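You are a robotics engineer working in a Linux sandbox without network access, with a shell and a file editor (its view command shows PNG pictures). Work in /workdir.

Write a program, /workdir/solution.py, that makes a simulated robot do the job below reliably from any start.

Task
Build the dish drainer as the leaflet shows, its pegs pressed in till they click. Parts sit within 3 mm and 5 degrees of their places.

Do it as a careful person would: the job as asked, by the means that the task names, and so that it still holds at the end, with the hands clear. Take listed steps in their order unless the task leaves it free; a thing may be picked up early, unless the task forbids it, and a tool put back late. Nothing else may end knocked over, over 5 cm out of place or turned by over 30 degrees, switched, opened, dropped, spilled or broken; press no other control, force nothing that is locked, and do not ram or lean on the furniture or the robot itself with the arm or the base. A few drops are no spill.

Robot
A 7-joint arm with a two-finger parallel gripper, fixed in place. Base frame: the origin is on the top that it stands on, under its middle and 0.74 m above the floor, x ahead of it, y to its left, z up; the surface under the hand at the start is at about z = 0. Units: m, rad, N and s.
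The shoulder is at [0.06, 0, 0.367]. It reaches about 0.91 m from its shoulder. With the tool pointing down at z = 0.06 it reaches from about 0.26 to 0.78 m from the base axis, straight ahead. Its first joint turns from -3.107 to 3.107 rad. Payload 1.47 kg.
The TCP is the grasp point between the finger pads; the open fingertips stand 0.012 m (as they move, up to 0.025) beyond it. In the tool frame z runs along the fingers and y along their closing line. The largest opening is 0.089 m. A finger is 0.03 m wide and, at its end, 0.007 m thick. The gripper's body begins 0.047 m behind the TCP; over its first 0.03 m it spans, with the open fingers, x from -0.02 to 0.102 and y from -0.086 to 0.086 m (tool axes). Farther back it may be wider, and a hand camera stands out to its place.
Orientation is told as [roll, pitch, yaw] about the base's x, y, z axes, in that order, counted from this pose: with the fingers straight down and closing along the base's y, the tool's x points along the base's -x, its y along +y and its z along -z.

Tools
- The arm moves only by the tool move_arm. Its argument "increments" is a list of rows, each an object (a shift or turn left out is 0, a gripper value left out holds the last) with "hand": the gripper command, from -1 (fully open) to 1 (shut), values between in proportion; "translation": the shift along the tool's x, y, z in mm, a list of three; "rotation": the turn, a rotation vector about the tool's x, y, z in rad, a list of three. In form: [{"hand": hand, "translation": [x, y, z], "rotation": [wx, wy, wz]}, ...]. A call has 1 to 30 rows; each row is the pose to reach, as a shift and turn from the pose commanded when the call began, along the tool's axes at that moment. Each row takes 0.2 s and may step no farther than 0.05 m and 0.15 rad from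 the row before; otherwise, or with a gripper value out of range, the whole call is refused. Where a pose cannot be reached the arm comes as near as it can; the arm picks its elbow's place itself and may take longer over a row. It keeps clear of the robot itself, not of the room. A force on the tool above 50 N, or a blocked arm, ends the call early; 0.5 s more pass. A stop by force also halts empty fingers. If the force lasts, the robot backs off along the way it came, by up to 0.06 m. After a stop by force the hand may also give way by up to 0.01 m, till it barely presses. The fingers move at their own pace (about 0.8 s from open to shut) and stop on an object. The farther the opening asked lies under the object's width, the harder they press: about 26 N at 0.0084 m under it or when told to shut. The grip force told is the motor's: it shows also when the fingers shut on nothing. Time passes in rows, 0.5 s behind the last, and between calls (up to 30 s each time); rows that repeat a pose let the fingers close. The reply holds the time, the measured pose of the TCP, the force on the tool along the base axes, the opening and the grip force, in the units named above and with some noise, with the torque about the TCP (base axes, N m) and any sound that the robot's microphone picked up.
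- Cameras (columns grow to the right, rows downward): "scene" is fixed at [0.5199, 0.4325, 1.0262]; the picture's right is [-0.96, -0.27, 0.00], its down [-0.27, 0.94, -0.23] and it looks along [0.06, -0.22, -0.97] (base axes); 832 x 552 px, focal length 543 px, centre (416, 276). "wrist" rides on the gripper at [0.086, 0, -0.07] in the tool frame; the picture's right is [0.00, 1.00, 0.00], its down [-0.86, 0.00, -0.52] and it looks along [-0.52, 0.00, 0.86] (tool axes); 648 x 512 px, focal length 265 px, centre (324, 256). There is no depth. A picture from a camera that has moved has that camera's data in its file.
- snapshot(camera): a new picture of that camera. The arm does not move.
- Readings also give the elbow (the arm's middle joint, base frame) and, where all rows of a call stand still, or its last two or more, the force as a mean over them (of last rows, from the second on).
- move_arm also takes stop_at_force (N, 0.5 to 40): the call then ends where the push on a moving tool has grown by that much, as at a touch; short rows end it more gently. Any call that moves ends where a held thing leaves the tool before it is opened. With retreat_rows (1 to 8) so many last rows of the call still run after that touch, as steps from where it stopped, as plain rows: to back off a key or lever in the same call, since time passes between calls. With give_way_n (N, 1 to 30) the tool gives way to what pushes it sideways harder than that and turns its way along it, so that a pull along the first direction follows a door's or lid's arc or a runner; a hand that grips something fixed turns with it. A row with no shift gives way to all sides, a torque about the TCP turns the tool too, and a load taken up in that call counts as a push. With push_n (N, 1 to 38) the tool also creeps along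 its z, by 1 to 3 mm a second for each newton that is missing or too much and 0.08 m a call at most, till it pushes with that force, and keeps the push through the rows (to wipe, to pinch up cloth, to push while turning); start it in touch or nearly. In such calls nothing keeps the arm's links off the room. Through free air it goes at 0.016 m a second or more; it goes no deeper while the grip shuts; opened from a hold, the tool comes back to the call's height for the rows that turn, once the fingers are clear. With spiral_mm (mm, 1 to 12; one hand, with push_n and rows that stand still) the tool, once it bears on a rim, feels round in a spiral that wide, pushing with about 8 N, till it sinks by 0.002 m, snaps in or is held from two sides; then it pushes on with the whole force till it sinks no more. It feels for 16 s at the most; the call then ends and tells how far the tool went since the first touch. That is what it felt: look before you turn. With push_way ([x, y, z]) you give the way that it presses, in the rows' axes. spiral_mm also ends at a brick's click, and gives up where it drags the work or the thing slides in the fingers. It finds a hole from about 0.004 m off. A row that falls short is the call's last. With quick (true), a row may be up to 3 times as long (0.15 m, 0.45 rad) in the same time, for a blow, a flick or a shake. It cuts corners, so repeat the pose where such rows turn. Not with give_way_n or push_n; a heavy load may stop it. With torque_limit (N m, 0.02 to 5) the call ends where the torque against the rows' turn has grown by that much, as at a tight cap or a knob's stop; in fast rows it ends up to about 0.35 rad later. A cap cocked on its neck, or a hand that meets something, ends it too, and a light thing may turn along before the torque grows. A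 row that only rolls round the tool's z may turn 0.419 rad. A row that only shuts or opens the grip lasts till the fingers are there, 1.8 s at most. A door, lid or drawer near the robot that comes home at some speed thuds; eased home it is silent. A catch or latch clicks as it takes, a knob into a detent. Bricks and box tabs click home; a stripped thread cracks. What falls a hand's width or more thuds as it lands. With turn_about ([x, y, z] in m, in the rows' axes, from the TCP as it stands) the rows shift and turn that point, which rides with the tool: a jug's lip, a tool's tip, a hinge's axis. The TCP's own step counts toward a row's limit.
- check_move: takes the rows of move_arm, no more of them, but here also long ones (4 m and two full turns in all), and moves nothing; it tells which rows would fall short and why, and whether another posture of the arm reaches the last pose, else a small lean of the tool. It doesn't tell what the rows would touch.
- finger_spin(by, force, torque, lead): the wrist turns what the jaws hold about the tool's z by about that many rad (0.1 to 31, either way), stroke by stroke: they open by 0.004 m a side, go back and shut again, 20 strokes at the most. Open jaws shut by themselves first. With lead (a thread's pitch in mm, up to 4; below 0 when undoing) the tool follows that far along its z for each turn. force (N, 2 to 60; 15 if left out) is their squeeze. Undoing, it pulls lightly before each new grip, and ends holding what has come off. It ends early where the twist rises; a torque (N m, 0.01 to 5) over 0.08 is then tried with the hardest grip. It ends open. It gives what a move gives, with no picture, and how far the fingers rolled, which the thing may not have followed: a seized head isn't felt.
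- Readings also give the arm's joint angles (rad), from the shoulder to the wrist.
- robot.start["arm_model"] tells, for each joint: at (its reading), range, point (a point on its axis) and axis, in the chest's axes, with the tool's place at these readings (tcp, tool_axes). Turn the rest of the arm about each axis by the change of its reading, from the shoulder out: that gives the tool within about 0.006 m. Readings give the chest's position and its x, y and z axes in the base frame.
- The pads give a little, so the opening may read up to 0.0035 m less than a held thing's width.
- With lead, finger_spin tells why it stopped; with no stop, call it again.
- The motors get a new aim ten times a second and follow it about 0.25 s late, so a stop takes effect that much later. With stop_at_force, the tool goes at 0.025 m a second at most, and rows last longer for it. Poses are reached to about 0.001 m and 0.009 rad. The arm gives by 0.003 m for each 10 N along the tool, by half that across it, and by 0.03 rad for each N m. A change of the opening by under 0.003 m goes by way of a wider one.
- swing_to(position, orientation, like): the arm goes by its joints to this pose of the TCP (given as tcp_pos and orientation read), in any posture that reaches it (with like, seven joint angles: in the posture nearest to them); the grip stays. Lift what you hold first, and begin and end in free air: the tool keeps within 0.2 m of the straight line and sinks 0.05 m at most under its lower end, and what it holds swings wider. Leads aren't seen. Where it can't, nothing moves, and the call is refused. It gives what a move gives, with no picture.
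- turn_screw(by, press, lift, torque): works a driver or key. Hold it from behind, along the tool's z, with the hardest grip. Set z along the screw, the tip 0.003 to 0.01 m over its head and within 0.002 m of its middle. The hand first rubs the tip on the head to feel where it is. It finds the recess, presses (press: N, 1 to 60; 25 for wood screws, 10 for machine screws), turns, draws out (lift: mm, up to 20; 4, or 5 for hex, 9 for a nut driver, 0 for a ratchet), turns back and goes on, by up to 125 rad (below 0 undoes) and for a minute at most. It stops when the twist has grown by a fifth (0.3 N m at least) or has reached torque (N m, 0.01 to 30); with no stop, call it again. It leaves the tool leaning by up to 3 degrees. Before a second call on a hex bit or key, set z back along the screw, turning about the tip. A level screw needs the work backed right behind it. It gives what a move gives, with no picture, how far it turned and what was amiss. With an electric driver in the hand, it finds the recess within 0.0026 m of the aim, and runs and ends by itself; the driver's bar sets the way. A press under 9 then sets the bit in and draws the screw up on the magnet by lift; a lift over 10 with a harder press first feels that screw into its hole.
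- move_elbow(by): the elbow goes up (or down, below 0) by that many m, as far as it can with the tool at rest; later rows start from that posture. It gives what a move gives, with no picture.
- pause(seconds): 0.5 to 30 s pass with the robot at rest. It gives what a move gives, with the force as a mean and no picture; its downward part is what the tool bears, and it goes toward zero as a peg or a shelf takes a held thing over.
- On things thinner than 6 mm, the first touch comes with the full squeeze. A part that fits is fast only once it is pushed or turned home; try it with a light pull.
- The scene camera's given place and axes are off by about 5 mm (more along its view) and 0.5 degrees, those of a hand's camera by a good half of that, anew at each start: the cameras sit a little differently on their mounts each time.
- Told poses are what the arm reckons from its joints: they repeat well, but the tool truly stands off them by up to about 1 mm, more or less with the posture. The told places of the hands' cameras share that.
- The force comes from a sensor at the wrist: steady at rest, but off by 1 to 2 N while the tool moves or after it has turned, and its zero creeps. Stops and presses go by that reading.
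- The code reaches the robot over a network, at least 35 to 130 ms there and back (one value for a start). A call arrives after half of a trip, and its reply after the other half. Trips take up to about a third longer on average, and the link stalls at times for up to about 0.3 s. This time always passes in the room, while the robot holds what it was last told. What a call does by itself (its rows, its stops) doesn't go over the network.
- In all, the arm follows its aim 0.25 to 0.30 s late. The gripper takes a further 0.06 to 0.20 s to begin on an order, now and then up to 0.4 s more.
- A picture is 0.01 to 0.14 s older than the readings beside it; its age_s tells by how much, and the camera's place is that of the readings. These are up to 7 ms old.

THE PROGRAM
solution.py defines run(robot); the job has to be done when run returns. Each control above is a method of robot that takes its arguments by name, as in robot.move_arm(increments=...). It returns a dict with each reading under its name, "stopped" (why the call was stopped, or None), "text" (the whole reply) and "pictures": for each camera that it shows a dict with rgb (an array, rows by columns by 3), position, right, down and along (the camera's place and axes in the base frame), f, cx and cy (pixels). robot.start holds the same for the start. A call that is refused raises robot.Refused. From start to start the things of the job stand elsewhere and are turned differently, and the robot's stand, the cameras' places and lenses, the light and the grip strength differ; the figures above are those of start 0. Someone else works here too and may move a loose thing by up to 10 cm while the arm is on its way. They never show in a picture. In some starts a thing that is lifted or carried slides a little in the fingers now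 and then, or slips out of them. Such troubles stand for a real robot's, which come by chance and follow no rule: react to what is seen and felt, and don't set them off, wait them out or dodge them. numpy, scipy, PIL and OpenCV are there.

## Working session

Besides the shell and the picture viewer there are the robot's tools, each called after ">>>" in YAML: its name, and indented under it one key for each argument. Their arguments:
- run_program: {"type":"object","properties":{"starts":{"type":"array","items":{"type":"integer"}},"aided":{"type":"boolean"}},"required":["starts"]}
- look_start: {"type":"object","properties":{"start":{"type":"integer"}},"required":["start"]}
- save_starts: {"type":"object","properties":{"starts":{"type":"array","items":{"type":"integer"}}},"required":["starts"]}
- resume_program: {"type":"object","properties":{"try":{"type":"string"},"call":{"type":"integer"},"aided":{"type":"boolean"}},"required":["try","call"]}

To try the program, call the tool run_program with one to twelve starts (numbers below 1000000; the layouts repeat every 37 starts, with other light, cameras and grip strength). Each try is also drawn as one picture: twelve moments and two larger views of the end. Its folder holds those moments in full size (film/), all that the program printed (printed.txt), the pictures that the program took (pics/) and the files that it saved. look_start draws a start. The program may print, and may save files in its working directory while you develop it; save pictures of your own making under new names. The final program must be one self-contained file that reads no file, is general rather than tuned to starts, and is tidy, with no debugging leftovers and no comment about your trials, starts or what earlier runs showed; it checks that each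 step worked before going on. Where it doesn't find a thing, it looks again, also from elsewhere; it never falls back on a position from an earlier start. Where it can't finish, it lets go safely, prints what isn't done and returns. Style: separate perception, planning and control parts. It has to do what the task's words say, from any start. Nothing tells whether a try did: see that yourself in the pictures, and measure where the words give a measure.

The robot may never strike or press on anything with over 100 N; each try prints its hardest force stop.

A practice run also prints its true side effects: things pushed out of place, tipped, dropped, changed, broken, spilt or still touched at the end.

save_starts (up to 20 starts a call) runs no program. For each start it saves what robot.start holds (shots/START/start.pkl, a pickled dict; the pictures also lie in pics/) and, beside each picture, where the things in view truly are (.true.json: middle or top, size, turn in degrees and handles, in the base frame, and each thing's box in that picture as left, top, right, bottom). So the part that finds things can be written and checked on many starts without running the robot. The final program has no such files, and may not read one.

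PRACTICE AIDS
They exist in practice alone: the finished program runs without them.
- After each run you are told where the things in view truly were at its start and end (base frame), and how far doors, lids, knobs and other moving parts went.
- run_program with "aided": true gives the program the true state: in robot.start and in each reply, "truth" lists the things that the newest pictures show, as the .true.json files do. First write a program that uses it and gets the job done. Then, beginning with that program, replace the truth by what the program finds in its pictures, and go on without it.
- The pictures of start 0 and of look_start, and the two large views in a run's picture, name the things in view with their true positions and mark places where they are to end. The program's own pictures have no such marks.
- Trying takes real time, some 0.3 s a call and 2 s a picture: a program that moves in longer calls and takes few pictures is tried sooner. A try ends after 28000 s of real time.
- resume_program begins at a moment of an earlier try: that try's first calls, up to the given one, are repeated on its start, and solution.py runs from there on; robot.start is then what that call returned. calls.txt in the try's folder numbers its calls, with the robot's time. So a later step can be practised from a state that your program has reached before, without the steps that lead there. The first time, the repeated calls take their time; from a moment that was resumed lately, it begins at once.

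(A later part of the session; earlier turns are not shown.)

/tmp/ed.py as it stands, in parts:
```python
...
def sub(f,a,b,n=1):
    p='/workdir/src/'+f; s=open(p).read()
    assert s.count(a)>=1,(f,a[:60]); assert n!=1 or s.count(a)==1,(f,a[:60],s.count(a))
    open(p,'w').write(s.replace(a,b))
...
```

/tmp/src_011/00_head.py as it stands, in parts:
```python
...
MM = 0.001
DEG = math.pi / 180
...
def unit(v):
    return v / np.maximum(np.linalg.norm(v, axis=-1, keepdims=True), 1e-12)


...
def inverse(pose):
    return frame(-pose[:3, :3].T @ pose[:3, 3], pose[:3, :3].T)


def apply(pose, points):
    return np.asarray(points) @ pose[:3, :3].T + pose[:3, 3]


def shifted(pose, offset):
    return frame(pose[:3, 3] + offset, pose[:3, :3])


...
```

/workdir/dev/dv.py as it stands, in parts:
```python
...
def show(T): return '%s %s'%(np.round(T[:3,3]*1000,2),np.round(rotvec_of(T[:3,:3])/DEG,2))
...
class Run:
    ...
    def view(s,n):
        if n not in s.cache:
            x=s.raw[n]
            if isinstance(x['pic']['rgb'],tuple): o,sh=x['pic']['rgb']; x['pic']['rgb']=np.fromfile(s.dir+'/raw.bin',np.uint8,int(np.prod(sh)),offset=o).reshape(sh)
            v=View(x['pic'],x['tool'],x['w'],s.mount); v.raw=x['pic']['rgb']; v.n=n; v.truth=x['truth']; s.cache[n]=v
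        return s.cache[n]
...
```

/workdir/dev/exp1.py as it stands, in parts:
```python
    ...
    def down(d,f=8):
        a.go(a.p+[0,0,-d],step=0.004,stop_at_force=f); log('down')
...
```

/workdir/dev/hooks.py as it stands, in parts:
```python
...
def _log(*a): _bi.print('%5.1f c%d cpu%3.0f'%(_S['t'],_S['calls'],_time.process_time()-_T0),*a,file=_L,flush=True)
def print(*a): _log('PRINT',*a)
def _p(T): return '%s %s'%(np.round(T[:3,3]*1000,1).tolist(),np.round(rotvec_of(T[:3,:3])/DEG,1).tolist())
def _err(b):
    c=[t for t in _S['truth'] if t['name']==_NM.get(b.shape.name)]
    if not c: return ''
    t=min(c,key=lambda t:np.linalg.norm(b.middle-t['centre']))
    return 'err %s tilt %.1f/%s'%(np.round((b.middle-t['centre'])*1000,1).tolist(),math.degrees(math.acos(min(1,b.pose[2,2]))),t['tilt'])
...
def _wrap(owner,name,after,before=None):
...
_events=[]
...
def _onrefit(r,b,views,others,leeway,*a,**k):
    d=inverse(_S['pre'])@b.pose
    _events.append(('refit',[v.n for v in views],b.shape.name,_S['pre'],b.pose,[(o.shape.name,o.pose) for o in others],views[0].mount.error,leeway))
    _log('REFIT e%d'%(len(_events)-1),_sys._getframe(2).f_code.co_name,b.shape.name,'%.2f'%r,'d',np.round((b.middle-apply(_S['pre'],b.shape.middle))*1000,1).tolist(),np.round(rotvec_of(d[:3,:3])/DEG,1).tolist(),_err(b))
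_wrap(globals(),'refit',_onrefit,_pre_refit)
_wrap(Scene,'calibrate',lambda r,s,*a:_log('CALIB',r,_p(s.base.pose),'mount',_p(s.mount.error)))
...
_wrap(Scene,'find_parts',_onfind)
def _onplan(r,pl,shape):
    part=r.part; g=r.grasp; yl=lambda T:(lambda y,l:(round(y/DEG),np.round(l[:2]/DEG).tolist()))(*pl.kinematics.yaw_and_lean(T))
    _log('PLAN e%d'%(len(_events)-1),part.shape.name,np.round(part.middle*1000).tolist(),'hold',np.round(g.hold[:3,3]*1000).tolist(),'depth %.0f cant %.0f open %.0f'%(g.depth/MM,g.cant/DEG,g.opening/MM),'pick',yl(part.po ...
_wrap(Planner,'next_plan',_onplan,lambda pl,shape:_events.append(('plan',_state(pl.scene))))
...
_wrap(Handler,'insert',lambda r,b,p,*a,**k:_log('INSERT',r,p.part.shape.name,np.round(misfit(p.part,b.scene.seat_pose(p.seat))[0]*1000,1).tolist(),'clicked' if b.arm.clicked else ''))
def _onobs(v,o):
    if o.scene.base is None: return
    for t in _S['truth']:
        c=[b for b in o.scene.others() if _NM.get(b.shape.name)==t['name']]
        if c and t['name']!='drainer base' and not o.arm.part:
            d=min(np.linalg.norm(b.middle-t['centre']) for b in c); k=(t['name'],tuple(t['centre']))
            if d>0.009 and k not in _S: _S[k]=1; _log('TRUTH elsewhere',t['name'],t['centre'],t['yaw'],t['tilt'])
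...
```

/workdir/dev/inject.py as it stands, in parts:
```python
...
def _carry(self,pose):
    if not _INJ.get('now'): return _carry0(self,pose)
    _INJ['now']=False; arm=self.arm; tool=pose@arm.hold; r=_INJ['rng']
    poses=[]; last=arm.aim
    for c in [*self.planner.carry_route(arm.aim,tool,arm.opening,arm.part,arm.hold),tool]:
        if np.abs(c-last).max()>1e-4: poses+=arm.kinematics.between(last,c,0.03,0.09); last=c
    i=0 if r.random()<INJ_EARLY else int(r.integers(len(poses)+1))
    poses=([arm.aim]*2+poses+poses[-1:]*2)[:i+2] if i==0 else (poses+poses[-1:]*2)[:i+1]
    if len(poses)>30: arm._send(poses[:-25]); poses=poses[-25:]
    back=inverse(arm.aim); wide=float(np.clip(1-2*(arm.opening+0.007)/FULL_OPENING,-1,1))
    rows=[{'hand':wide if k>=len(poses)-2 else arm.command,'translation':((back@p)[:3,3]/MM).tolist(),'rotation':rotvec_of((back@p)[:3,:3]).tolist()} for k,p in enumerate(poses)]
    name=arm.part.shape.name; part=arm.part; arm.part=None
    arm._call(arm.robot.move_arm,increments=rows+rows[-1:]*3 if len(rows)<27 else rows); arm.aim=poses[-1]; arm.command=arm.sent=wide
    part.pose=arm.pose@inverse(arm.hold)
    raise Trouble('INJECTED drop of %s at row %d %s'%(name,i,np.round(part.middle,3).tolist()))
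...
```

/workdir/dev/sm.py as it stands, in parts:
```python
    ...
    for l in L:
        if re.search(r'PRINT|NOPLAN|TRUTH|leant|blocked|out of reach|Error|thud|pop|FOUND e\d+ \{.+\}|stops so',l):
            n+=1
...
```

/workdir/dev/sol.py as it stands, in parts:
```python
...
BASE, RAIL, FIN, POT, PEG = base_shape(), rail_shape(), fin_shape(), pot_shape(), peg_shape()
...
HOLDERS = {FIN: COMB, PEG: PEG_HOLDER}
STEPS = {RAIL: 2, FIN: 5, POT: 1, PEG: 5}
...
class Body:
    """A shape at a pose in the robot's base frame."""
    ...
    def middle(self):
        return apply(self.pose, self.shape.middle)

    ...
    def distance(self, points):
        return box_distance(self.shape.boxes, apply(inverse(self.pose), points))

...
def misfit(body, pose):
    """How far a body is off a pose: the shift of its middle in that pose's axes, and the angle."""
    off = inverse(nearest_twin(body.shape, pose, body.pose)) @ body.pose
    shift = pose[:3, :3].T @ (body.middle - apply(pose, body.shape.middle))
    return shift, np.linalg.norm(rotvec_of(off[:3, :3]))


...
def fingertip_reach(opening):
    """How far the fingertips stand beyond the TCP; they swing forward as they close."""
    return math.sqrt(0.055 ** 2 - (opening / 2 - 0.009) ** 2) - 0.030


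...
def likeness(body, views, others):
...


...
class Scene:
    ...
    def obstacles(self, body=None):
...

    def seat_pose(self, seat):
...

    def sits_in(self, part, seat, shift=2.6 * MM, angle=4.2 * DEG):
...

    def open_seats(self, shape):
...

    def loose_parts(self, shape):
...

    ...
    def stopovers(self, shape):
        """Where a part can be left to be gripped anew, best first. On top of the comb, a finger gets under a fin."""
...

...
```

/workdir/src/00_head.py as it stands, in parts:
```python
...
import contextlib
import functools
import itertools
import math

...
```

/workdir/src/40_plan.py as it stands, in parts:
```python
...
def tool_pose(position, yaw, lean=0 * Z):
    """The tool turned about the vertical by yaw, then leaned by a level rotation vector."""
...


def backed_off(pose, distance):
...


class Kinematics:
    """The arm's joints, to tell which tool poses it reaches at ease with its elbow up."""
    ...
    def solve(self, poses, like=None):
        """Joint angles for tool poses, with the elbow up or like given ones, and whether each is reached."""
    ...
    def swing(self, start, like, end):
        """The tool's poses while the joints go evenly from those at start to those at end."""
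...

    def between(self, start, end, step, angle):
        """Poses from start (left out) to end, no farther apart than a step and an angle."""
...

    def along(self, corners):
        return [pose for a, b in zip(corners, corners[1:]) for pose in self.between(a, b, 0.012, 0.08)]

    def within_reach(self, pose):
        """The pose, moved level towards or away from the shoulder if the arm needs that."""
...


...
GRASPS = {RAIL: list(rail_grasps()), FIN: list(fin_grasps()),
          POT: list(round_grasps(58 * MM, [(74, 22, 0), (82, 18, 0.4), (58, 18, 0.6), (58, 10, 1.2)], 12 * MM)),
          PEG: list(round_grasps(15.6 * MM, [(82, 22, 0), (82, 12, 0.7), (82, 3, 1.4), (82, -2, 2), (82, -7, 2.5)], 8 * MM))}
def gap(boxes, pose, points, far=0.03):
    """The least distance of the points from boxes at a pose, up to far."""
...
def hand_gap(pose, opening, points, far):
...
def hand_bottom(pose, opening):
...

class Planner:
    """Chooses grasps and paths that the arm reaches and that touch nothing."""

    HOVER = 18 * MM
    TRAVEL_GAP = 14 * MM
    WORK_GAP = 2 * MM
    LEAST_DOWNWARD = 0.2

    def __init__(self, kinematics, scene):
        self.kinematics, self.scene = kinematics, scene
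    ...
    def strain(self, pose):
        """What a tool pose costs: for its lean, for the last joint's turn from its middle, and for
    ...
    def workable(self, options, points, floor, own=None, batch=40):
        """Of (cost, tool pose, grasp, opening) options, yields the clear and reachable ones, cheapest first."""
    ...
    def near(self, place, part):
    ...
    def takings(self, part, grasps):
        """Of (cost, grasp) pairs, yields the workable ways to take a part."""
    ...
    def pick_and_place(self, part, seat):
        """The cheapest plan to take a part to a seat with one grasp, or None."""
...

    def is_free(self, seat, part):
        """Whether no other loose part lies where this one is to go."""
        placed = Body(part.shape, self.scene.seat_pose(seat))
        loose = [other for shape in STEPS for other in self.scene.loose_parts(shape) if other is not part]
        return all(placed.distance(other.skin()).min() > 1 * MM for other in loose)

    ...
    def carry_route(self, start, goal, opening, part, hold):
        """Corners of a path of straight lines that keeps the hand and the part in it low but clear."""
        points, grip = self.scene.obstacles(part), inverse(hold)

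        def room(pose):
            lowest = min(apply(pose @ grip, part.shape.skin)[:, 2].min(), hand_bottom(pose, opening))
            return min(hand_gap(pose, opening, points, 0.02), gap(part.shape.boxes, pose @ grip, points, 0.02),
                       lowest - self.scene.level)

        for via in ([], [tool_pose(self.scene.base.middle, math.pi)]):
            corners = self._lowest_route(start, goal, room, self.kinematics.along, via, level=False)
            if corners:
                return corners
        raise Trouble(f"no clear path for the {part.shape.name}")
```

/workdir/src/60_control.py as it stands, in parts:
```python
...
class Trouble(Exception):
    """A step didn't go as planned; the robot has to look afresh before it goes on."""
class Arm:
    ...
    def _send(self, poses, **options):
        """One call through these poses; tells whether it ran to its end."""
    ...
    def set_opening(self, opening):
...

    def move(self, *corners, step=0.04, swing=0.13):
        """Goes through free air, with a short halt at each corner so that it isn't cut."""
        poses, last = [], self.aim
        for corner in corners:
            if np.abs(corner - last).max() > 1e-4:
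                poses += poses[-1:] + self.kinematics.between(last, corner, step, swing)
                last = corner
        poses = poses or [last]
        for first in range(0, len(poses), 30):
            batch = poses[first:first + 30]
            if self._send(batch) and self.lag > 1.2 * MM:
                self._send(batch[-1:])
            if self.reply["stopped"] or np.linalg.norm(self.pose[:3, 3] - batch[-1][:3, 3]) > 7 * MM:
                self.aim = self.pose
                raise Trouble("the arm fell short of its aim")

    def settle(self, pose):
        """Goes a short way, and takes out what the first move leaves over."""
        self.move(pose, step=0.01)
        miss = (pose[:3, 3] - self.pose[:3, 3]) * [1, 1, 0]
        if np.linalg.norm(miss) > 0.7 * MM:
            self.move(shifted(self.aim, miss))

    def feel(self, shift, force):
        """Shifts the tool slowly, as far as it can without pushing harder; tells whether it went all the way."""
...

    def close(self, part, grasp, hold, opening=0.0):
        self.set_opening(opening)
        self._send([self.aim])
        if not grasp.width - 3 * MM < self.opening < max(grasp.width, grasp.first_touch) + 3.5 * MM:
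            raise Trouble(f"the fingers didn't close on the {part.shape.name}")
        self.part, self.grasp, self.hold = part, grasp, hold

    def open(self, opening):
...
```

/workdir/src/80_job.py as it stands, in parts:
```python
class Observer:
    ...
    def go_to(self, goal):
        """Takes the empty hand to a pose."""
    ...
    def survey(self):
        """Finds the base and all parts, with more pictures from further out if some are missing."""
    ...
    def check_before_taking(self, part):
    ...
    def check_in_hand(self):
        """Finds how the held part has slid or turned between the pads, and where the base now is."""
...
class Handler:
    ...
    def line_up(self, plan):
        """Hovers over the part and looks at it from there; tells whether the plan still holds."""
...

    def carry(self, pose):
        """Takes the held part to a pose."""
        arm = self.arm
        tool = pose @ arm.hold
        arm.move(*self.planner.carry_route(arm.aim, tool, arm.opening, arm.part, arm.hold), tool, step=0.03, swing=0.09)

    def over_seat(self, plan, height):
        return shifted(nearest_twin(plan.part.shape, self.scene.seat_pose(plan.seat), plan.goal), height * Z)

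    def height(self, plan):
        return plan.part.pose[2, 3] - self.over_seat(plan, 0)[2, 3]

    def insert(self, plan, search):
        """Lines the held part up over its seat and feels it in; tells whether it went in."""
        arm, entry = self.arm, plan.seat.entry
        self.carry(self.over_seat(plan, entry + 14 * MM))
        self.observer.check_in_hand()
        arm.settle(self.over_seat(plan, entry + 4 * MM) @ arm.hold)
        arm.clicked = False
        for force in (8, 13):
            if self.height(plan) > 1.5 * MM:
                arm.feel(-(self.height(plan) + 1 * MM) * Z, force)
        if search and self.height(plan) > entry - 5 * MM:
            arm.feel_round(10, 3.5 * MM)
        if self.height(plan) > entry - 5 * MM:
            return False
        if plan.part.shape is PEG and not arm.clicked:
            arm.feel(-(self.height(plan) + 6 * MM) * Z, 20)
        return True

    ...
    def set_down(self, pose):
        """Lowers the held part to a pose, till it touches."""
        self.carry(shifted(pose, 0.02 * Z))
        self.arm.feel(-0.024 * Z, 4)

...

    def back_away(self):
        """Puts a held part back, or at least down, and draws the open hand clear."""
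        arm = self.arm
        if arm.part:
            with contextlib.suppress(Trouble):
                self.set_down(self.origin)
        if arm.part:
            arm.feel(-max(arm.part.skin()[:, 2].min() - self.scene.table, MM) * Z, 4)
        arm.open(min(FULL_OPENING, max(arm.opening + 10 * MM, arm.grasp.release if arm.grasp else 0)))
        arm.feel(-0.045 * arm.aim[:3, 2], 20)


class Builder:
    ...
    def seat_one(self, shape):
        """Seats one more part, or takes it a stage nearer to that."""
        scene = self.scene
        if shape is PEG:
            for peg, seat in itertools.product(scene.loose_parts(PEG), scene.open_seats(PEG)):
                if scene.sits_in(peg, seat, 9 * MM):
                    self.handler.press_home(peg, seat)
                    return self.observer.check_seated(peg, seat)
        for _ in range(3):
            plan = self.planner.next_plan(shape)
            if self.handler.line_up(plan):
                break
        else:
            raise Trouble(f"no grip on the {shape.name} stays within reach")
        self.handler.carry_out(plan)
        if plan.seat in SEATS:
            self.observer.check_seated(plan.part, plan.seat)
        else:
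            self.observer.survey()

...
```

```bash
cd /workdir; cat > /tmp/e1.py <<'E'
import sys; sys.path.insert(0,'/tmp')
from ed import *
sub('00_head.py','import functools\n','import functools\nimport heapq\n')
sub('40_plan.py','''    def along(self, corners):
        return [pose for a, b in zip(corners, corners[1:]) for pose in self.between(a, b, 0.012, 0.08)]''','''    def along(self, corners):
        return [pose for a, b in zip(corners, corners[1:]) for pose in self.between(a, b, 0.012, 0.045)]''')
sub('40_plan.py','''class Planner:
''','''class Drag:
    """A part, and the tool's poses while the shut fingertips press on it and draw it along."""

    def __init__(self, part, poses):
        self.part, self.poses = part, poses


class Planner:
''')
between('40_plan.py','    def is_free(','XXXX' if 0 else '        raise Trouble(f"no clear path for the {part.shape.name}")','''    def is_free(self, pose, part):
        """Whether no other loose part lies where this one is to go."""
        placed = Body(part.shape, pose)
        loose = [other for shape in STEPS for other in self.scene.loose_parts(shape) if other is not part]
        return all(placed.distance(other.skin()).min() > 1 * MM for other in loose)

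    def place_to_put_back(self, part, grasp, hold, origin):
        """Where a held part came from, or else an empty holder that the hand gets to; None if there is none."""
        for pose in [origin] + [holder.pose for holder in self.scene.holders if holder.shape is HOLDERS.get(part.shape)]:
            options = [(0, pose @ hold, grasp, grasp.release)]
            if self.is_free(pose, part) and any(self.workable(options, self.near(pose[:3, 3], part), self.scene.table)):
                return pose
        return None

    def way_to_open_ground(self, part, spacing=10 * MM):
        """The shortest chain of level shifts that slides a part to where there is room round it and it is in easy reach."""
        points = self.near(part.middle, part)
        points = points[points[:, 2] > part.skin()[:, 2].min() + 4 * MM]
        tightest = min(4 * MM, gap(part.shape.boxes, part.pose, points) - 1.5 * MM)
        queue, seen = [(0, [(0, 0)])], set()
        while queue and queue[0][0] < 30:
            length, way = heapq.heappop(queue)
            if way[-1] in seen:
                continue
            seen.add(way[-1])
            shifts = np.column_stack([way, np.zeros(len(way))]) * spacing
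            room = gap(part.shape.boxes, shifted(part.pose, shifts[-1]), points)
            if room > 26 * MM and 0.3 < np.linalg.norm((part.middle + shifts[-1])[:2]) < 0.75:
                return shifts
            for x, y in itertools.product((-1, 0, 1), repeat=2) if room > tightest else ():
                heapq.heappush(queue, (length + math.hypot(x, y), way + [(way[-1][0] + x, way[-1][1] + y)]))
        return []

    def drag(self, part):
        """A way to draw a rail or a lying fin to open ground by pressing on its top, or None."""
        flat_top = part.shape is RAIL or part.shape is FIN and abs(part.pose[2, 0]) > 0.9
        shifts = self.way_to_open_ground(part) if flat_top else []
        if len(shifts) < 2:
            return None
        skin, points, options = part.skin(), self.near(part.middle, part), []
        outward = unit((part.middle - self.kinematics.shoulder) * [1, 1, 0])
        for inward, yaw, lean in itertools.product((0, 0.02) if part.shape is FIN else (0,), range(90, 271, 45), range(-15, 61, 15)):
            spot = part.middle - inward * outward
            spot[2] = skin[np.linalg.norm((skin - spot)[:, :2], axis=1) < 12 * MM, 2].max()
            tool = backed_off(tool_pose(spot, yaw * DEG, np.cross(outward, Z) * lean * DEG), fingertip_reach(0))
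            tool = shifted(tool, (spot[2] - hand_bottom(tool, 0)) * Z)
            options.append((self.strain(tool) + inward / 0.02, [shifted(tool, shift) for shift in shifts]))
        for _, poses in sorted(options, key=lambda option: option[0]):
            hovers = [shifted(pose, 0.03 * Z) for pose in (poses[0], poses[-1])]
            if all(hand_gap(pose, 0, points, 0.01) > self.WORK_GAP for pose in poses) and self.kinematics.solve(poses + hovers)[1].all():
                return Drag(part, poses)
        return None

    def next_plan(self, shape):
        """Takes the handiest loose part to the open seat farthest from it, or else to a stopover, or else drags it."""
        scene = self.scene
        parts = sorted(scene.loose_parts(shape), key=lambda part: np.linalg.norm(part.middle - scene.base.middle))
        for part in parts:
            seats = sorted(scene.open_seats(shape), key=lambda seat: -np.linalg.norm(scene.seat_pose(seat)[:3, 3] - part.middle))
            seats += itertools.takewhile(lambda stop: not scene.sits_in(part, stop, 12 * MM, 12 * DEG), scene.stopovers(shape))
            for tried, seat in enumerate(seat for seat in seats if self.is_free(scene.seat_pose(seat), part)):
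                if tried == 1 and not any(self.takings(part, [(grasp.cost, grasp) for grasp in GRASPS[shape]])):
                    break
                plan = self.pick_and_place(part, seat)
                if plan:
                    return plan
        for plan in filter(None, map(self.drag, parts)):
            return plan
        raise Trouble(f"no loose {shape.name} can be taken" if parts else f"a {shape.name} can't be found")

    def _clearance_test(self, start, goal, room):
        """Tells whether there is room enough at a pose; near the ends of a path, no more is asked than there is at them."""
        ends = [(pose[:3, 3], room(pose)) for pose in (start, goal)]
        return lambda pose: room(pose) > min(self.TRAVEL_GAP, *(at_end - 1.5 * MM + 0.15 * np.linalg.norm((pose[:3, 3] - end)[:2])
                                                                for end, at_end in ends))

    def swing_route(self, start, joints, goal, opening):
        """The lowest two poses over start and goal between which the empty hand can swing by the joints."""
        kinematics, points = self.kinematics, self.scene.obstacles()
        clear = self._clearance_test(start, goal, lambda pose: min(hand_gap(pose, opening, points, 0.02),
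                                                                   hand_bottom(pose, opening) - self.scene.level))
        for height in np.arange(max(start[2, 3], goal[2, 3]), 0.42, 0.012):
            first, last = (kinematics.within_reach(shifted(pose, (height - pose[2, 3]) * Z)) for pose in (start, goal))
            if all(map(clear, kinematics.along([start, first]) + kinematics.along([last, goal]))):
                path = kinematics.swing(first, joints, last)
                if all(map(clear, path)) and kinematics.solve(path[::3] + [last])[1].all():
                    return first, last
        raise Trouble("no clear path for the hand")

    def carry_route(self, start, goal, opening, part, hold):
        """Poses from over start to over goal that keep the hand and the part in it low, rising only where they must."""
        points, grip = self.scene.obstacles(part), inverse(hold)

        def room(pose):
            lowest = min(apply(pose @ grip, part.shape.skin)[:, 2].min(), hand_bottom(pose, opening))
            return min(hand_gap(pose, opening, points, 0.02), gap(part.shape.boxes, pose @ grip, points, 0.02), lowest - self.scene.level)

        clear = self._clearance_test(start, goal, room)
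        midway = tool_pose((*self.scene.base.middle[:2], goal[2, 3]), math.pi)
        for corners in ([start, goal], [start, midway, goal]):
            track = [start] + self.kinematics.along(corners)
            needs = np.array([next((lift for lift in np.arange(0, 0.3, 0.004) if clear(shifted(pose, lift * Z))), 0.3) for pose in track])
            apart = np.abs(np.arange(len(track))[:, None] - np.arange(len(track)))
            lifts = (needs - 0.008 * np.maximum(apart - 1, 0)).max(axis=1)
            poses = [shifted(pose, lift * Z) for pose, lift in zip(track, lifts)]
            if self.kinematics.solve(poses[1:])[1].all():
                return poses[:-1:2] + poses[-1:]
''')
between('60_control.py','    def move(self','    def settle(','''    def follow(self, poses):
        """Goes through free air along poses that lie one row apart."""
        for first in range(0, len(poses), 30):
            batch = poses[first:first + 30]
            if self._send(batch) and self.lag > 1.2 * MM:
                self._send(batch[-1:])
            if self.reply["stopped"] or np.linalg.norm(self.pose[:3, 3] - batch[-1][:3, 3]) > 7 * MM:
                raise Trouble("the arm fell short of its aim")

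    def line(self, start, end, step=0.04):
        return self.kinematics.between(start, end, step, 0.13)

    def move(self, pose, step=0.04):
        self.follow(self.line(self.aim, pose, step))

''')
sub('60_control.py','''    def close(self''','''    def draw_along(self, poses, force):
        """Goes through poses while bearing down."""
        self._send(poses[:1] * 3 + poses[1:26] + poses[:26][-1:] * 2, push_n=force, push_way=(-self.aim[2, :3]).tolist())

    def close(self''')
between('80_job.py','    def carry(self','    def over_seat(','''    def carry(self, pose):
        """Takes the held part to a pose."""
        arm, tool = self.arm, pose @ self.arm.hold
        route = self.planner.carry_route(arm.aim, tool, arm.opening, arm.part, arm.hold)
        arm.follow(arm.line(arm.aim, route[0], 0.02) + route[1:] + arm.line(route[-1], tool, 0.02))

    def drag(self, plan):
        """Presses on a part with the shut fingertips and draws it along."""
        arm, before = self.arm, plan.part.middle
        arm.set_opening(0)
        self.observer.go_to(shifted(plan.poses[0], 0.03 * Z))
        self.observer.check_before_taking(plan.part)
        arm.settle(shifted(plan.poses[0], plan.part.middle - before + 0.012 * Z))
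        if arm.feel(-0.02 * Z, 3):
            raise Trouble(f"the fingertips didn't meet the {plan.part.shape.name}")
        arm.draw_along([shifted(arm.aim, pose[:3, 3] - plan.poses[0][:3, 3]) for pose in plan.poses], 4)
        arm.move(shifted(arm.aim, 0.03 * Z), step=0.015)
        plan.part.pose = shifted(plan.part.pose, (arm.pose[:3, 3] - plan.poses[0][:3, 3]) * [1, 1, 0])

''')
sub('80_job.py','''        self.carry(self.over_seat(plan, entry + 14 * MM))
        self.observer.check_in_hand()
        arm.settle(self.over_seat(plan, entry + 4 * MM) @ arm.hold)
''','''        self.carry(self.over_seat(plan, entry + 17 * MM))
        self.observer.check_in_hand()
        arm.settle(self.over_seat(plan, max(self.height(plan), entry + 4 * MM)) @ arm.hold)
''')
sub('80_job.py','''        self.carry(shifted(pose, 0.02 * Z))
        self.arm.feel(-0.024 * Z, 4)''','''        self.carry(shifted(pose, 0.028 * Z))
        self.arm.feel(-0.032 * Z, 4)''')
between('80_job.py','''        if arm.part:
            with contextlib''','''        arm.open(min(FULL''','''        if arm.part:
            place = self.planner.place_to_put_back(arm.part, arm.grasp, arm.hold, self.origin)
            with contextlib.suppress(Trouble):
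                if place is not None:
                    self.set_down(place)
        if arm.part and (place is None or misfit(arm.part, place)[0].max() > 0.03):
            arm.feel(-max(arm.part.skin()[:, 2].min() - self.scene.table, MM) * Z, 4)
''')
sub('80_job.py','''            plan = self.planner.next_plan(shape)
            if self.handler.line_up(plan):''','''            plan = self.planner.next_plan(shape)
            if isinstance(plan, Drag):
                self.handler.drag(plan)
                return self.observer.survey()
            if self.handler.line_up(plan):''')
between('80_job.py','''    def back_away(self):''','''        arm.open(min(FULL''','''    def put_back(self):
        """Sets the held part down where it came from, or failing that where it is."""
        arm = self.arm
        place = self.planner.place_to_put_back(arm.part, arm.grasp, arm.hold, self.origin)
        with contextlib.suppress(Trouble):
            if place is not None:
                return self.set_down(place)
        if arm.part:
            arm.feel(-max(arm.part.skin()[:, 2].min() - self.scene.table, MM) * Z, 4)

    def back_away(self):
        """Puts a held part back and draws the open hand clear."""
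        arm = self.arm
        if arm.part:
            self.put_back()
''')
E
python3 /tmp/e1.py; python3 - <<'E'
p='/workdir/dev/hooks.py'; s=open(p).read()
s=s.replace("def _onplan(r,pl,shape):\n","def _onplan(r,pl,shape):\n    if isinstance(r,Drag): return _log('PLAN e%d DRAG'%(len(_events)-1),r.part.shape.name,np.round(r.part.middle*1000).tolist(),_p(r.poses[0]),'to',np.round(r.poses[-1][:3,3]*1000).tolist())\n")
s=s.replace("def _onobs(","def _onhand(r,part,view,others,*a):\n    _events.append(('refit',[view.n],part.shape.name,_S['preh'],part.pose,[(o.shape.name,o.pose) for o in others],view.mount.error,None))\n    _log('HELD e%d'%(len(_events)-1),part.shape.name,'%.2f'%likeness(part,[view],others),'d',np.round((part.middle-apply(_S['preh'],part.shape.middle))*1000,1).tolist(),_err(part))\n_wrap(globals(),'refit_held',_onhand,lambda part,*a:_S.update(preh=part.pose))\ndef _onobs(")
s=s.replace("    d=inverse(_S['pre'])@b.pose\n","    d=inverse(_S['pre'])@b.pose\n    if _sys._getframe(2).f_code.co_name in('refit_held','<listcomp>') or (b.shape is BASE and _S.get('lastbase')==_S['calls']): return\n    if b.shape is BASE: _S['lastbase']=_S['calls']\n")
s=s.replace("def _onobs(","_wrap(Scene,'follow_board',lambda r,s,*a:(not r or np.linalg.norm(s.base.middle-_S['preb'])>0.002) and _log('BOARD',r,np.round((s.base.middle-_S['preb'])*1000,1).tolist(),_err(s.base)),lambda s,*a:_S.update(preb=s.base.middle))\ndef _onobs(")
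open(p,'w').write(s)
p='/workdir/dev/inject.py'; s=open(p).read()
i=s.index("    poses=[]; last=arm.aim"); j=s.index("    i=0 if")
s=s[:i]+"    route=self.planner.carry_route(arm.aim,tool,arm.opening,arm.part,arm.hold); poses=arm.line(arm.aim,route[0],0.02)+route[1:]+arm.line(route[-1],tool,0.02)\n"+s[j:]
s=s.replace("i=0 if r.random()<INJ_EARLY else","i=int(r.integers(3)) if r.random()<INJ_EARLY else")
open(p,'w').write(s)
E
sed -i 's/PRINT|NOPLAN/PRINT|BOARD|DRAG|STOPOVER|NOPLAN/' dev/sm.py
cat > /tmp/t1.py <<'E'
import sys; sys.path.insert(0,'/workdir/dev')
from dv import *
for n,e,sh in (('012_start49',-1,RAIL),('012_start51',-1,FIN),('011_start49',None,None),('011_start57',None,None)):
    R=Run(n); K=Kinematics(R.start)
    for e in [i for i,x in enumerate(R.events) if x[0]=='plan'][-1 if e else 0:]:
        sc=R.scene(e); P=Planner(K,sc); shape=sh or next(s for s in STEPS if sc.open_seats(s)); t=time.time()
        try: r=P.next_plan(shape)
        except Trouble as x: print(n,x,time.time()-t); continue
        if isinstance(r,Drag): print(n,'drag',r.part.middle,show(r.poses[0]),r.poses[-1][:3,3],time.time()-t); continue
        if n!='011_start57' and shape is not POT: continue
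        a=shifted(r.part.pose@r.grasp.entry,0.028*Z); b=shifted(r.goal,(r.seat.entry+0.017)*Z)@r.grasp.hold; t1=time.time()
        route=P.carry_route(a,b,r.grasp.width,r.part,r.grasp.hold)
        print(shape.name,'%.1f %.1f'%(t1-t,time.time()-t1),round(a[2,3]*1000),[round(p[2,3]*1000) for p in route],round(b[2,3]*1000))
E
dev/py /tmp/t1.py
```

```text
012_start49 drag [ 0.3059 -0.0028  0.0224] [312.14  -2.85  64.1 ] [-178.29    0.     23.47] [ 0.3321 -0.0129  0.0641] 17.574745655059814
012_start51 no loose fin can be taken 0.8798484802246094
pot 2.2 0.1 110 [110, 111, 113, 114, 115, 117, 118, 124, 121, 122, 123] 123
rail 0.8 0.3 66 [66, 67, 68, 69, 74, 83, 83, 84, 85, 86, 87, 84, 84, 85, 82, 83, 80, 81, 81, 82] 82
rail 0.6 1.9 66 [66, 65, 65, 65, 65, 65, 64, 64, 64, 68, 72, 76, 79, 83, 83, 87, 91, 94, 94, 98, 102, 102, 106, 105, 109, 109, 109, 109, 112, 112, 112, 108, 108, 108, 107, 103, 103, 99, 95, 90, 86, 82, 78, 70, 66, 61] 57
rail 0.6 0.1 67 [67, 69, 84, 86, 84, 87, 81, 82] 82
fin 0.4 0.2 109 [113, 115, 125, 135, 138, 140, 138, 141, 139, 137, 136] 132
fin 0.4 0.2 108 [112, 115, 117, 119, 133, 140, 138, 140, 139, 137, 135] 131
fin 0.7 0.1 117 [121, 123, 126, 128, 130, 133, 147, 149, 148, 146, 144] 140
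fin 1.7 0.1 122 [126, 129, 135, 134, 136, 134, 137, 147, 154, 152, 150] 146
fin 2.1 0.1 121 [125, 128, 130, 133, 135, 134, 136, 139, 141, 148, 150] 146
pot 2.2 0.1 109 [109, 110, 111, 112, 113, 114, 115, 116, 117, 118, 123, 120, 121, 122, 123] 123
peg 0.4 0.1 121 [121, 123, 125, 127, 129, 131, 133, 139, 141, 139, 141] 141
peg 0.5 0.1 121 [121, 123, 125, 127, 129, 131, 133, 139, 141, 139, 141] 141
peg 0.6 0.1 121 [121, 123, 125, 127, 129, 131, 133, 139, 141, 139, 141] 141
peg 0.5 0.1 121 [121, 123, 125, 127, 129, 131, 133, 139, 141, 139, 141] 141
peg 0.6 0.1 121 [121, 123, 125, 127, 129, 131, 133, 135, 137, 139, 141] 141
```

```bash
cd /workdir && ls && ls dev runs && wc -l src/* && cat dev/mk.sh && cat dev/build.py
```

```text
dev
pics
runs
shots
solution.py
src
start0
dev:
__pycache__
bm.py
build.py
dv.py
exp1.py
exp2.py
f.sh
hooks.py
hooks_inj.py
inject.py
kin.py
lib0.py
mk.sh
mont.py
py
sm.py
sol.py
t.py
t_hand.py
vis.py

runs:
003_start0
004_start0
005_start0
006_start0
007_start1
007_start10
007_start11
007_start12
007_start13
007_start14
007_start16
007_start3
007_start4
007_start5
007_start8
007_start9
008_start15
008_start2
008_start20
008_start24
008_start27
008_start28
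008_start43
008_start7
009_start0
010_start0
010_start1
010_start12
010_start2
010_start22
010_start24
010_start27
010_start3
010_start5
010_start6
010_start7
010_start8
011_start37
011_start38
011_start40
011_start41
011_start42
011_start45
011_start46
011_start47
011_start48
011_start49
011_start57
011_start59
012_start37
012_start38
012_start40
012_start41
012_start42
012_start45
012_start46
012_start47
012_start48
012_start49
012_start50
012_start51
  105 src/00_head.py
  242 src/10_kit.py
   27 src/15_hand.py
  213 src/20_vision.py
  174 src/25_search.py
  209 src/28_scene.py
  397 src/40_plan.py
  149 src/60_control.py
  344 src/80_job.py
 1860 total
#!/bin/sh
# mk.sh MAX SEED EARLY POOL
cd /workdir/dev; (cat hooks.py; echo "INJ_MAX=$1; INJ_SEED=$2; INJ_EARLY=$3; INJ_POOL=$4"; cat inject.py) > hooks_inj.py; ./py build.py hooks_inj.py; ./py -c "import ast;ast.parse(open('/workdir/solution.py').read())"
import glob,sys
def source(): return ''.join(open(f).read() for f in sorted(glob.glob('/workdir/src/*.py'))).rstrip()+'\n'
if __name__=='__main__':
    s=source(); open('/workdir/dev/sol.py','w').write(s)
    if len(sys.argv)>1:
        open('/workdir/solution.py','w').write(s if sys.argv[1]=='final' else s+'\n\n'+open('/workdir/dev/'+sys.argv[1]).read())
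```

```bash
cd /workdir && cat src/80_job.py
```

```text
class Observer:
    """Takes the camera to where it sees the work, and keeps the scene up to date."""

    SAFE_HEIGHT = 0.38
    FIRST_LOOKS = [(0.58, 0.05), (0.45, 0.25), (0.45, -0.2), (0.42, 0.0), (0.68, 0.2), (0.66, -0.2)]
    # Viewpoints: the tool's offset from the base in m, its yaw, and its lean about x and y in degrees.
    SURVEY = [((0.22, 0.02, 0.19), 180, (0, -14)), ((0.21, 0.03, 0.17), 90, (0, -8)), ((0.0, -0.01, 0.17), 90, (-26, 0)),
              ((-0.17, 0.02, 0.22), 90, (0, 0)), ((-0.19, 0.03, 0.22), 180, (0, 0)), ((-0.17, 0.11, 0.22), 270, (0, 0)),
              ((0.02, 0.05, 0.17), 270, (26, 0)), ((0.02, 0.0, 0.18), 180, (0, 0))]
    WIDER_SURVEY = [((0.2, 0.14, 0.2), 180, (0, -10)), ((0.18, 0.16, 0.2), 270, (0, -6)), ((-0.03, 0.2, 0.2), 180, (0, 0)),
                    ((-0.22, 0.22, 0.22), 200, (0, 0)), ((-0.2, -0.06, 0.3), 160, (0, 0)), ((0.18, -0.05, 0.28), 120, (0, -8))]
    INSPECTION = [((-0.04, 0.06, 0.17), 270, (0, 0)), ((0.06, 0.02, 0.17), 180, (0, 0)), ((0.05, 0.0, 0.17), 90, (0, 0))]

    def __init__(self, arm, scene, planner):
        self.arm, self.scene, self.planner = arm, scene, planner
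        self.calibrated = False

    def look(self):
        return self.arm.look(self.scene.mount)

    def go_to(self, goal):
        """Takes the empty hand to a pose."""
        arm = self.arm
        over_start, over_goal = self.planner.swing_route(arm.aim, arm.reply["joint angles"], goal, arm.widest)
        if np.abs(over_start - arm.aim).max() > 2 * MM or arm.orders_pending:
            arm.move(over_start)
        arm.swing(over_goal)
        if np.abs(over_goal - goal).max() > 2 * MM:
            arm.move(goal)

    def look_from(self, viewpoints):
        views = []
        self.arm.set_opening(FULL_OPENING)
        for offset, yaw, lean in viewpoints:
            pose = tool_pose(self.scene.base.middle + offset, yaw * DEG, np.array([*lean, 0]) * DEG)
            self.go_to(self.planner.kinematics.within_reach(pose))
            views.append(self.look())
        return views

    def find_base(self):
        """Looks down from high above till the base shows."""
        self.arm.move(shifted(self.arm.aim, max(0, self.SAFE_HEIGHT - self.arm.aim[2, 3]) * Z))
        for place in self.FIRST_LOOKS:
            self.arm.swing(self.planner.kinematics.within_reach(tool_pose((*place, self.SAFE_HEIGHT - 0.04), math.pi)))
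            view = self.look()
            self.scene.base = self.scene.search_base([view])
            if self.scene.base:
                return view
        raise Trouble("the base can't be found")

    def follow_board(self, views, held=None):
        if not self.scene.follow_board(views, held):
            raise Trouble("the base can't be made out")

    def survey(self):
        """Finds the base and all parts, with more pictures from further out if some are missing."""
        scene = self.scene
        if self.calibrated:
            views = self.look_from(self.SURVEY)
            self.follow_board(views)
            scene.recheck(views)
        else:
            views = [self.find_base()] + self.look_from(self.SURVEY)
            self.calibrated = scene.calibrate(views)
            if not self.calibrated:
                raise Trouble("the base can't be measured")
        scene.find_parts(views)
        if any(map(scene.missing, STEPS)):
            scene.find_parts(views + self.look_from(self.WIDER_SURVEY))
        scene.note_holders()

    def inspect(self):
        views = self.look_from(self.INSPECTION)
        self.follow_board(views)
        self.scene.recheck(views)

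    def check_seated(self, part, seat):
        """Looks at a part that was just let go, from beside it."""
        arm, scene = self.arm, self.scene
        aside = arm.aim[:3, 1] * [0.05, 0.05, 0] * np.sign(arm.aim[0, 1] + arm.aim[1, 1])
        self.go_to(self.planner.kinematics.within_reach(shifted(arm.aim, aside + 0.015 * Z)))
        views = [self.look()]
        self.follow_board(views)
        score = refit(part, views, scene.others(part), freedom((0.7, 0.7, 2.5), 1.2), scene.random)
        if score < Scene.LIKELY or not scene.sits_in(part, seat):
            raise Trouble(f"the {part.shape.name} doesn't look seated")

    def check_before_taking(self, part):
        scene, before = self.scene, Body(part.shape, part.pose)
        score = refit(part, [self.look()], scene.others(part), freedom((2, 2, 0.7), (0.7, 0.7, 1.5)), scene.random)
        part.pose = nearest_twin(part.shape, part.pose, before.pose)
        if score < Scene.LIKELY or np.linalg.norm(part.middle - before.middle) > 8 * MM:
            raise Trouble(f"the {part.shape.name} is not where it was")

    def check_in_hand(self):
        """Finds how the held part has slid or turned between the pads, and where the base now is."""
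        arm, scene, part = self.arm, self.scene, self.arm.part
        view = self.look()
        refit_held(part, view, scene.others(part), scene.random)
        arm.note_grip()
        self.follow_board([view], part)


class Handler:
    """Takes a part, carries it and puts it in."""

    LIFT = 28 * MM

    def __init__(self, arm, scene, planner, observer):
        self.arm, self.scene, self.planner, self.observer = arm, scene, planner, observer
        self.origin = None

    def line_up(self, plan):
        """Hovers over the part and looks at it from there; tells whether the plan still holds."""
        self.arm.set_opening(plan.grasp.opening)
        self.observer.go_to(backed_off(plan.part.pose @ plan.grasp.entry, plan.grasp.depth + Planner.HOVER))
        self.observer.check_before_taking(plan.part)
        return self.planner.can_take(plan)

    def reach_in(self, part, grasp):
        """Brings the open fingers round the part; where they meet the ground, leaves them room to close."""
        arm, target = self.arm, part.pose @ grasp.entry
        arm.move(backed_off(target, grasp.depth + 6 * MM), step=0.01)
        free = arm.feel(target[:3, 3] - arm.pose[:3, 3], 8)
        if np.linalg.norm(target[:3, 3] - arm.pose[:3, 3]) > 3.5 * MM:
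            raise Trouble(f"the fingers were held up on their way to the {part.shape.name}")
        sinking = (fingertip_reach(grasp.width) - fingertip_reach(grasp.opening)) * -target[2, 2]
        if grasp.skims and free:
            arm.feel(-(sinking + 3.5 * MM) * Z, 4)
        if grasp.skims or not free:
            arm.move(shifted(arm.aim, (sinking + 0.5 * MM) * Z))

    def tip_up(self, fin, grasp):
        """Raises the near edge of a lying fin on the lower finger, till the fin is square with the pads."""
        arm = self.arm
        far_edge = apply(fin.pose, FIN.middle + grasp.hold[:3, 2] * (FIN.skin @ grasp.hold[:3, 2] - FIN.middle @ grasp.hold[:3, 2]).max())
        squared = turned(fin.pose, arm.aim[:3, :3] @ (fin.pose @ grasp.hold)[:3, :3].T, far_edge)
        target = (squared @ grasp.hold)[:3, 3]
        upward = arm.aim[:3, 1] * np.sign(arm.aim[2, 1])
        if target[2] > arm.aim[2, 3] + 8 * MM and not (arm.feel(7 * MM * upward, 6) and arm.feel(target - arm.aim[:3, 3], 6)):
            raise Trouble("the fin can't be tipped up")

    def take(self, part, grasp):
        """Grips the part and lifts it clear. Askew pads would wedge a fin in its slot, so they pinch lightly at first."""
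        arm, target = self.arm, part.pose @ grasp.entry
        self.origin = part.pose
        self.planner.shunned.append(target)
        self.reach_in(part, grasp)
        off = inverse(target) @ arm.pose
        hold = grasp.hold @ frame(off[:3, 3] * [1, 0, 1], turn(rotvec_of(off[:3, :3]) * Y))
        askew = part.shape is FIN and abs(grasp.cant) > 6 * DEG
        wedges = askew and part.pose[2, 2] > 0.99
        if askew and not wedges:
            self.tip_up(part, grasp)
        arm.close(part, grasp, hold, grasp.first_touch - 3.5 * MM if wedges else 0)
        eased = 9 * MM if wedges else 0
        loose = not wedges or arm.feel(eased * Z, 8)
        if loose:
            arm.set_opening(0)
        if not (loose and arm.feel((self.LIFT - eased) * Z, 12)):
            arm.relax()
            arm.open(grasp.opening)
            raise Trouble(f"the {part.shape.name} is stuck")
        self.planner.shunned.pop()

    def carry(self, pose):
        """Takes the held part to a pose."""
        arm, tool = self.arm, pose @ self.arm.hold
        route = self.planner.carry_route(arm.aim, tool, arm.opening, arm.part, arm.hold)
        arm.follow(arm.line(arm.aim, route[0], 0.02) + route[1:] + arm.line(route[-1], tool, 0.02))

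    def drag(self, plan):
        """Presses on a part with the shut fingertips and draws it along."""
        arm, before = self.arm, plan.part.middle
        arm.set_opening(0)
        self.observer.go_to(shifted(plan.poses[0], 0.03 * Z))
        self.observer.check_before_taking(plan.part)
        arm.settle(shifted(plan.poses[0], plan.part.middle - before + 0.012 * Z))
        if arm.feel(-0.02 * Z, 3):
            raise Trouble(f"the fingertips didn't meet the {plan.part.shape.name}")
        arm.draw_along([shifted(arm.aim, pose[:3, 3] - plan.poses[0][:3, 3]) for pose in plan.poses], 4)
        arm.move(shifted(arm.aim, 0.03 * Z), step=0.015)
        plan.part.pose = shifted(plan.part.pose, (arm.pose[:3, 3] - plan.poses[0][:3, 3]) * [1, 1, 0])

    def over_seat(self, plan, height):
        return shifted(nearest_twin(plan.part.shape, self.scene.seat_pose(plan.seat), plan.goal), height * Z)

    def height(self, plan):
        return plan.part.pose[2, 3] - self.over_seat(plan, 0)[2, 3]

    def insert(self, plan, search):
        """Lines the held part up over its seat and feels it in; tells whether it went in."""
        arm, entry = self.arm, plan.seat.entry
        self.carry(self.over_seat(plan, entry + 17 * MM))
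        self.observer.check_in_hand()
        arm.settle(self.over_seat(plan, max(self.height(plan), entry + 4 * MM)) @ arm.hold)
        arm.clicked = False
        for force in (8, 13):
            if self.height(plan) > 1.5 * MM:
                arm.feel(-(self.height(plan) + 1 * MM) * Z, force)
        if search and self.height(plan) > entry - 5 * MM:
            arm.feel_round(10, 3.5 * MM)
        if self.height(plan) > entry - 5 * MM:
            return False
        if plan.part.shape is PEG and not arm.clicked:
            arm.feel(-(self.height(plan) + 6 * MM) * Z, 20)
        return True

    def put_in(self, plan):
        for attempt in range(4):
            if self.insert(plan, search=attempt > 0):
                return
            self.arm.feel((plan.seat.entry + 8 * MM - self.height(plan)) * Z, 20)
        raise Trouble(f"the {plan.part.shape.name} doesn't go in")

    def set_down(self, pose):
        """Lowers the held part to a pose, till it touches."""
        self.carry(shifted(pose, 0.028 * Z))
        self.arm.feel(-0.032 * Z, 4)

    def let_go(self):
        arm, grasp = self.arm, self.arm.grasp
        if arm.reply["ft_force"][2] > 4:
            arm.move(shifted(arm.pose, 0.5 * MM * Z))
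        arm.open(grasp.release)
        arm.move(backed_off(arm.aim, grasp.depth + Planner.HOVER), step=0.015)

    def press_home(self, peg, seat):
        """Presses on a peg's cap with the shut fingertips till it clicks."""
        arm = self.arm
        top = apply(self.scene.seat_pose(seat), Z * (PEG.bounds[0, 1, 2] + fingertip_reach(0)))
        touch = tool_pose(top, math.pi)
        arm.set_opening(0)
        self.observer.go_to(shifted(touch, 0.03 * Z))
        arm.settle(shifted(touch, 0.014 * Z))
        arm.feel(-0.024 * Z, 24)
        arm.move(shifted(touch, 0.04 * Z), step=0.02)
        peg.pose = self.scene.seat_pose(seat)

    def carry_out(self, plan):
        """Takes the part to its seat or stopover and lets it go there."""
        self.take(plan.part, plan.grasp)
        if plan.seat.entry:
            self.put_in(plan)
        else:
            self.set_down(self.over_seat(plan, 0))
        self.let_go()
        plan.part.pose = self.over_seat(plan, 0)
        if plan.part.shape is PEG and plan.seat in SEATS and not self.arm.clicked:
            self.press_home(plan.part, plan.seat)

    def put_back(self):
        """Sets the held part down where it came from, or failing that where it is."""
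        arm = self.arm
        place = self.planner.place_to_put_back(arm.part, arm.grasp, arm.hold, self.origin)
        with contextlib.suppress(Trouble):
            if place is not None:
                return self.set_down(place)
        if arm.part:
            arm.feel(-max(arm.part.skin()[:, 2].min() - self.scene.table, MM) * Z, 4)

    def back_away(self):
        """Puts a held part back and draws the open hand clear."""
        arm = self.arm
        if arm.part:
            self.put_back()
        arm.open(min(FULL_OPENING, max(arm.opening + 10 * MM, arm.grasp.release if arm.grasp else 0)))
        arm.feel(-0.045 * arm.aim[:3, 2], 20)


class Builder:
    """Goes through the steps of the leaflet, and looks afresh whenever something goes amiss."""

    PATIENCE = 8

    def __init__(self, robot):
        kinematics = Kinematics(robot.start)
        self.arm, self.scene = Arm(robot, kinematics), Scene()
        self.planner = Planner(kinematics, self.scene)
        self.observer = Observer(self.arm, self.scene, self.planner)
        self.handler = Handler(self.arm, self.scene, self.planner, self.observer)

    def left_to_do(self):
        """How many of each part are not yet seated, in the leaflet's order. Rails that bear fins are in place."""
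        left = {shape: len(self.scene.open_seats(shape)) for shape in STEPS} if self.scene.base else dict(STEPS)
        if left[FIN] < STEPS[FIN]:
            left[RAIL] = 0
        return {shape: count for shape, count in left.items() if count}

    def seat_one(self, shape):
        """Seats one more part, or takes it a stage nearer to that."""
        scene = self.scene
        if shape is PEG:
            for peg, seat in itertools.product(scene.loose_parts(PEG), scene.open_seats(PEG)):
                if scene.sits_in(peg, seat, 9 * MM):
                    self.handler.press_home(peg, seat)
                    return self.observer.check_seated(peg, seat)
        for _ in range(3):
            plan = self.planner.next_plan(shape)
            if isinstance(plan, Drag):
                self.handler.drag(plan)
                return self.observer.survey()
            if self.handler.line_up(plan):
                break
        else:
            raise Trouble(f"no grip on the {shape.name} stays within reach")
        self.handler.carry_out(plan)
        if plan.seat in SEATS:
            self.observer.check_seated(plan.part, plan.seat)
        else:
            self.observer.survey()

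    def build(self):
        """Works till the drainer stands and has been looked over, or till it makes no more headway."""
        fewest, idle, surveyed = math.inf, 0, False
        while idle < self.PATIENCE:
            try:
                if not surveyed:
                    self.observer.survey()
                    surveyed = True
                if self.left_to_do():
                    self.seat_one(next(iter(self.left_to_do())))
                if not self.left_to_do():
                    self.observer.inspect()
                    if not self.left_to_do():
                        return
                    surveyed = False
            except Trouble as trouble:
                print(f"Looking again: {trouble}.")
                surveyed = False
                with contextlib.suppress(Trouble):
                    self.handler.back_away()
            left = sum(self.left_to_do().values())
            fewest, idle = min(fewest, left), 0 if left < fewest else idle + 1


def run(robot):
    builder = Builder(robot)
    builder.build()
    left = builder.left_to_do()
    if left:
        print("Not done, still to be seated: " + ", ".join(f"{count} x {shape.name}" for shape, count in left.items()) + ".")
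    else:
        print("The drainer is built.")
```

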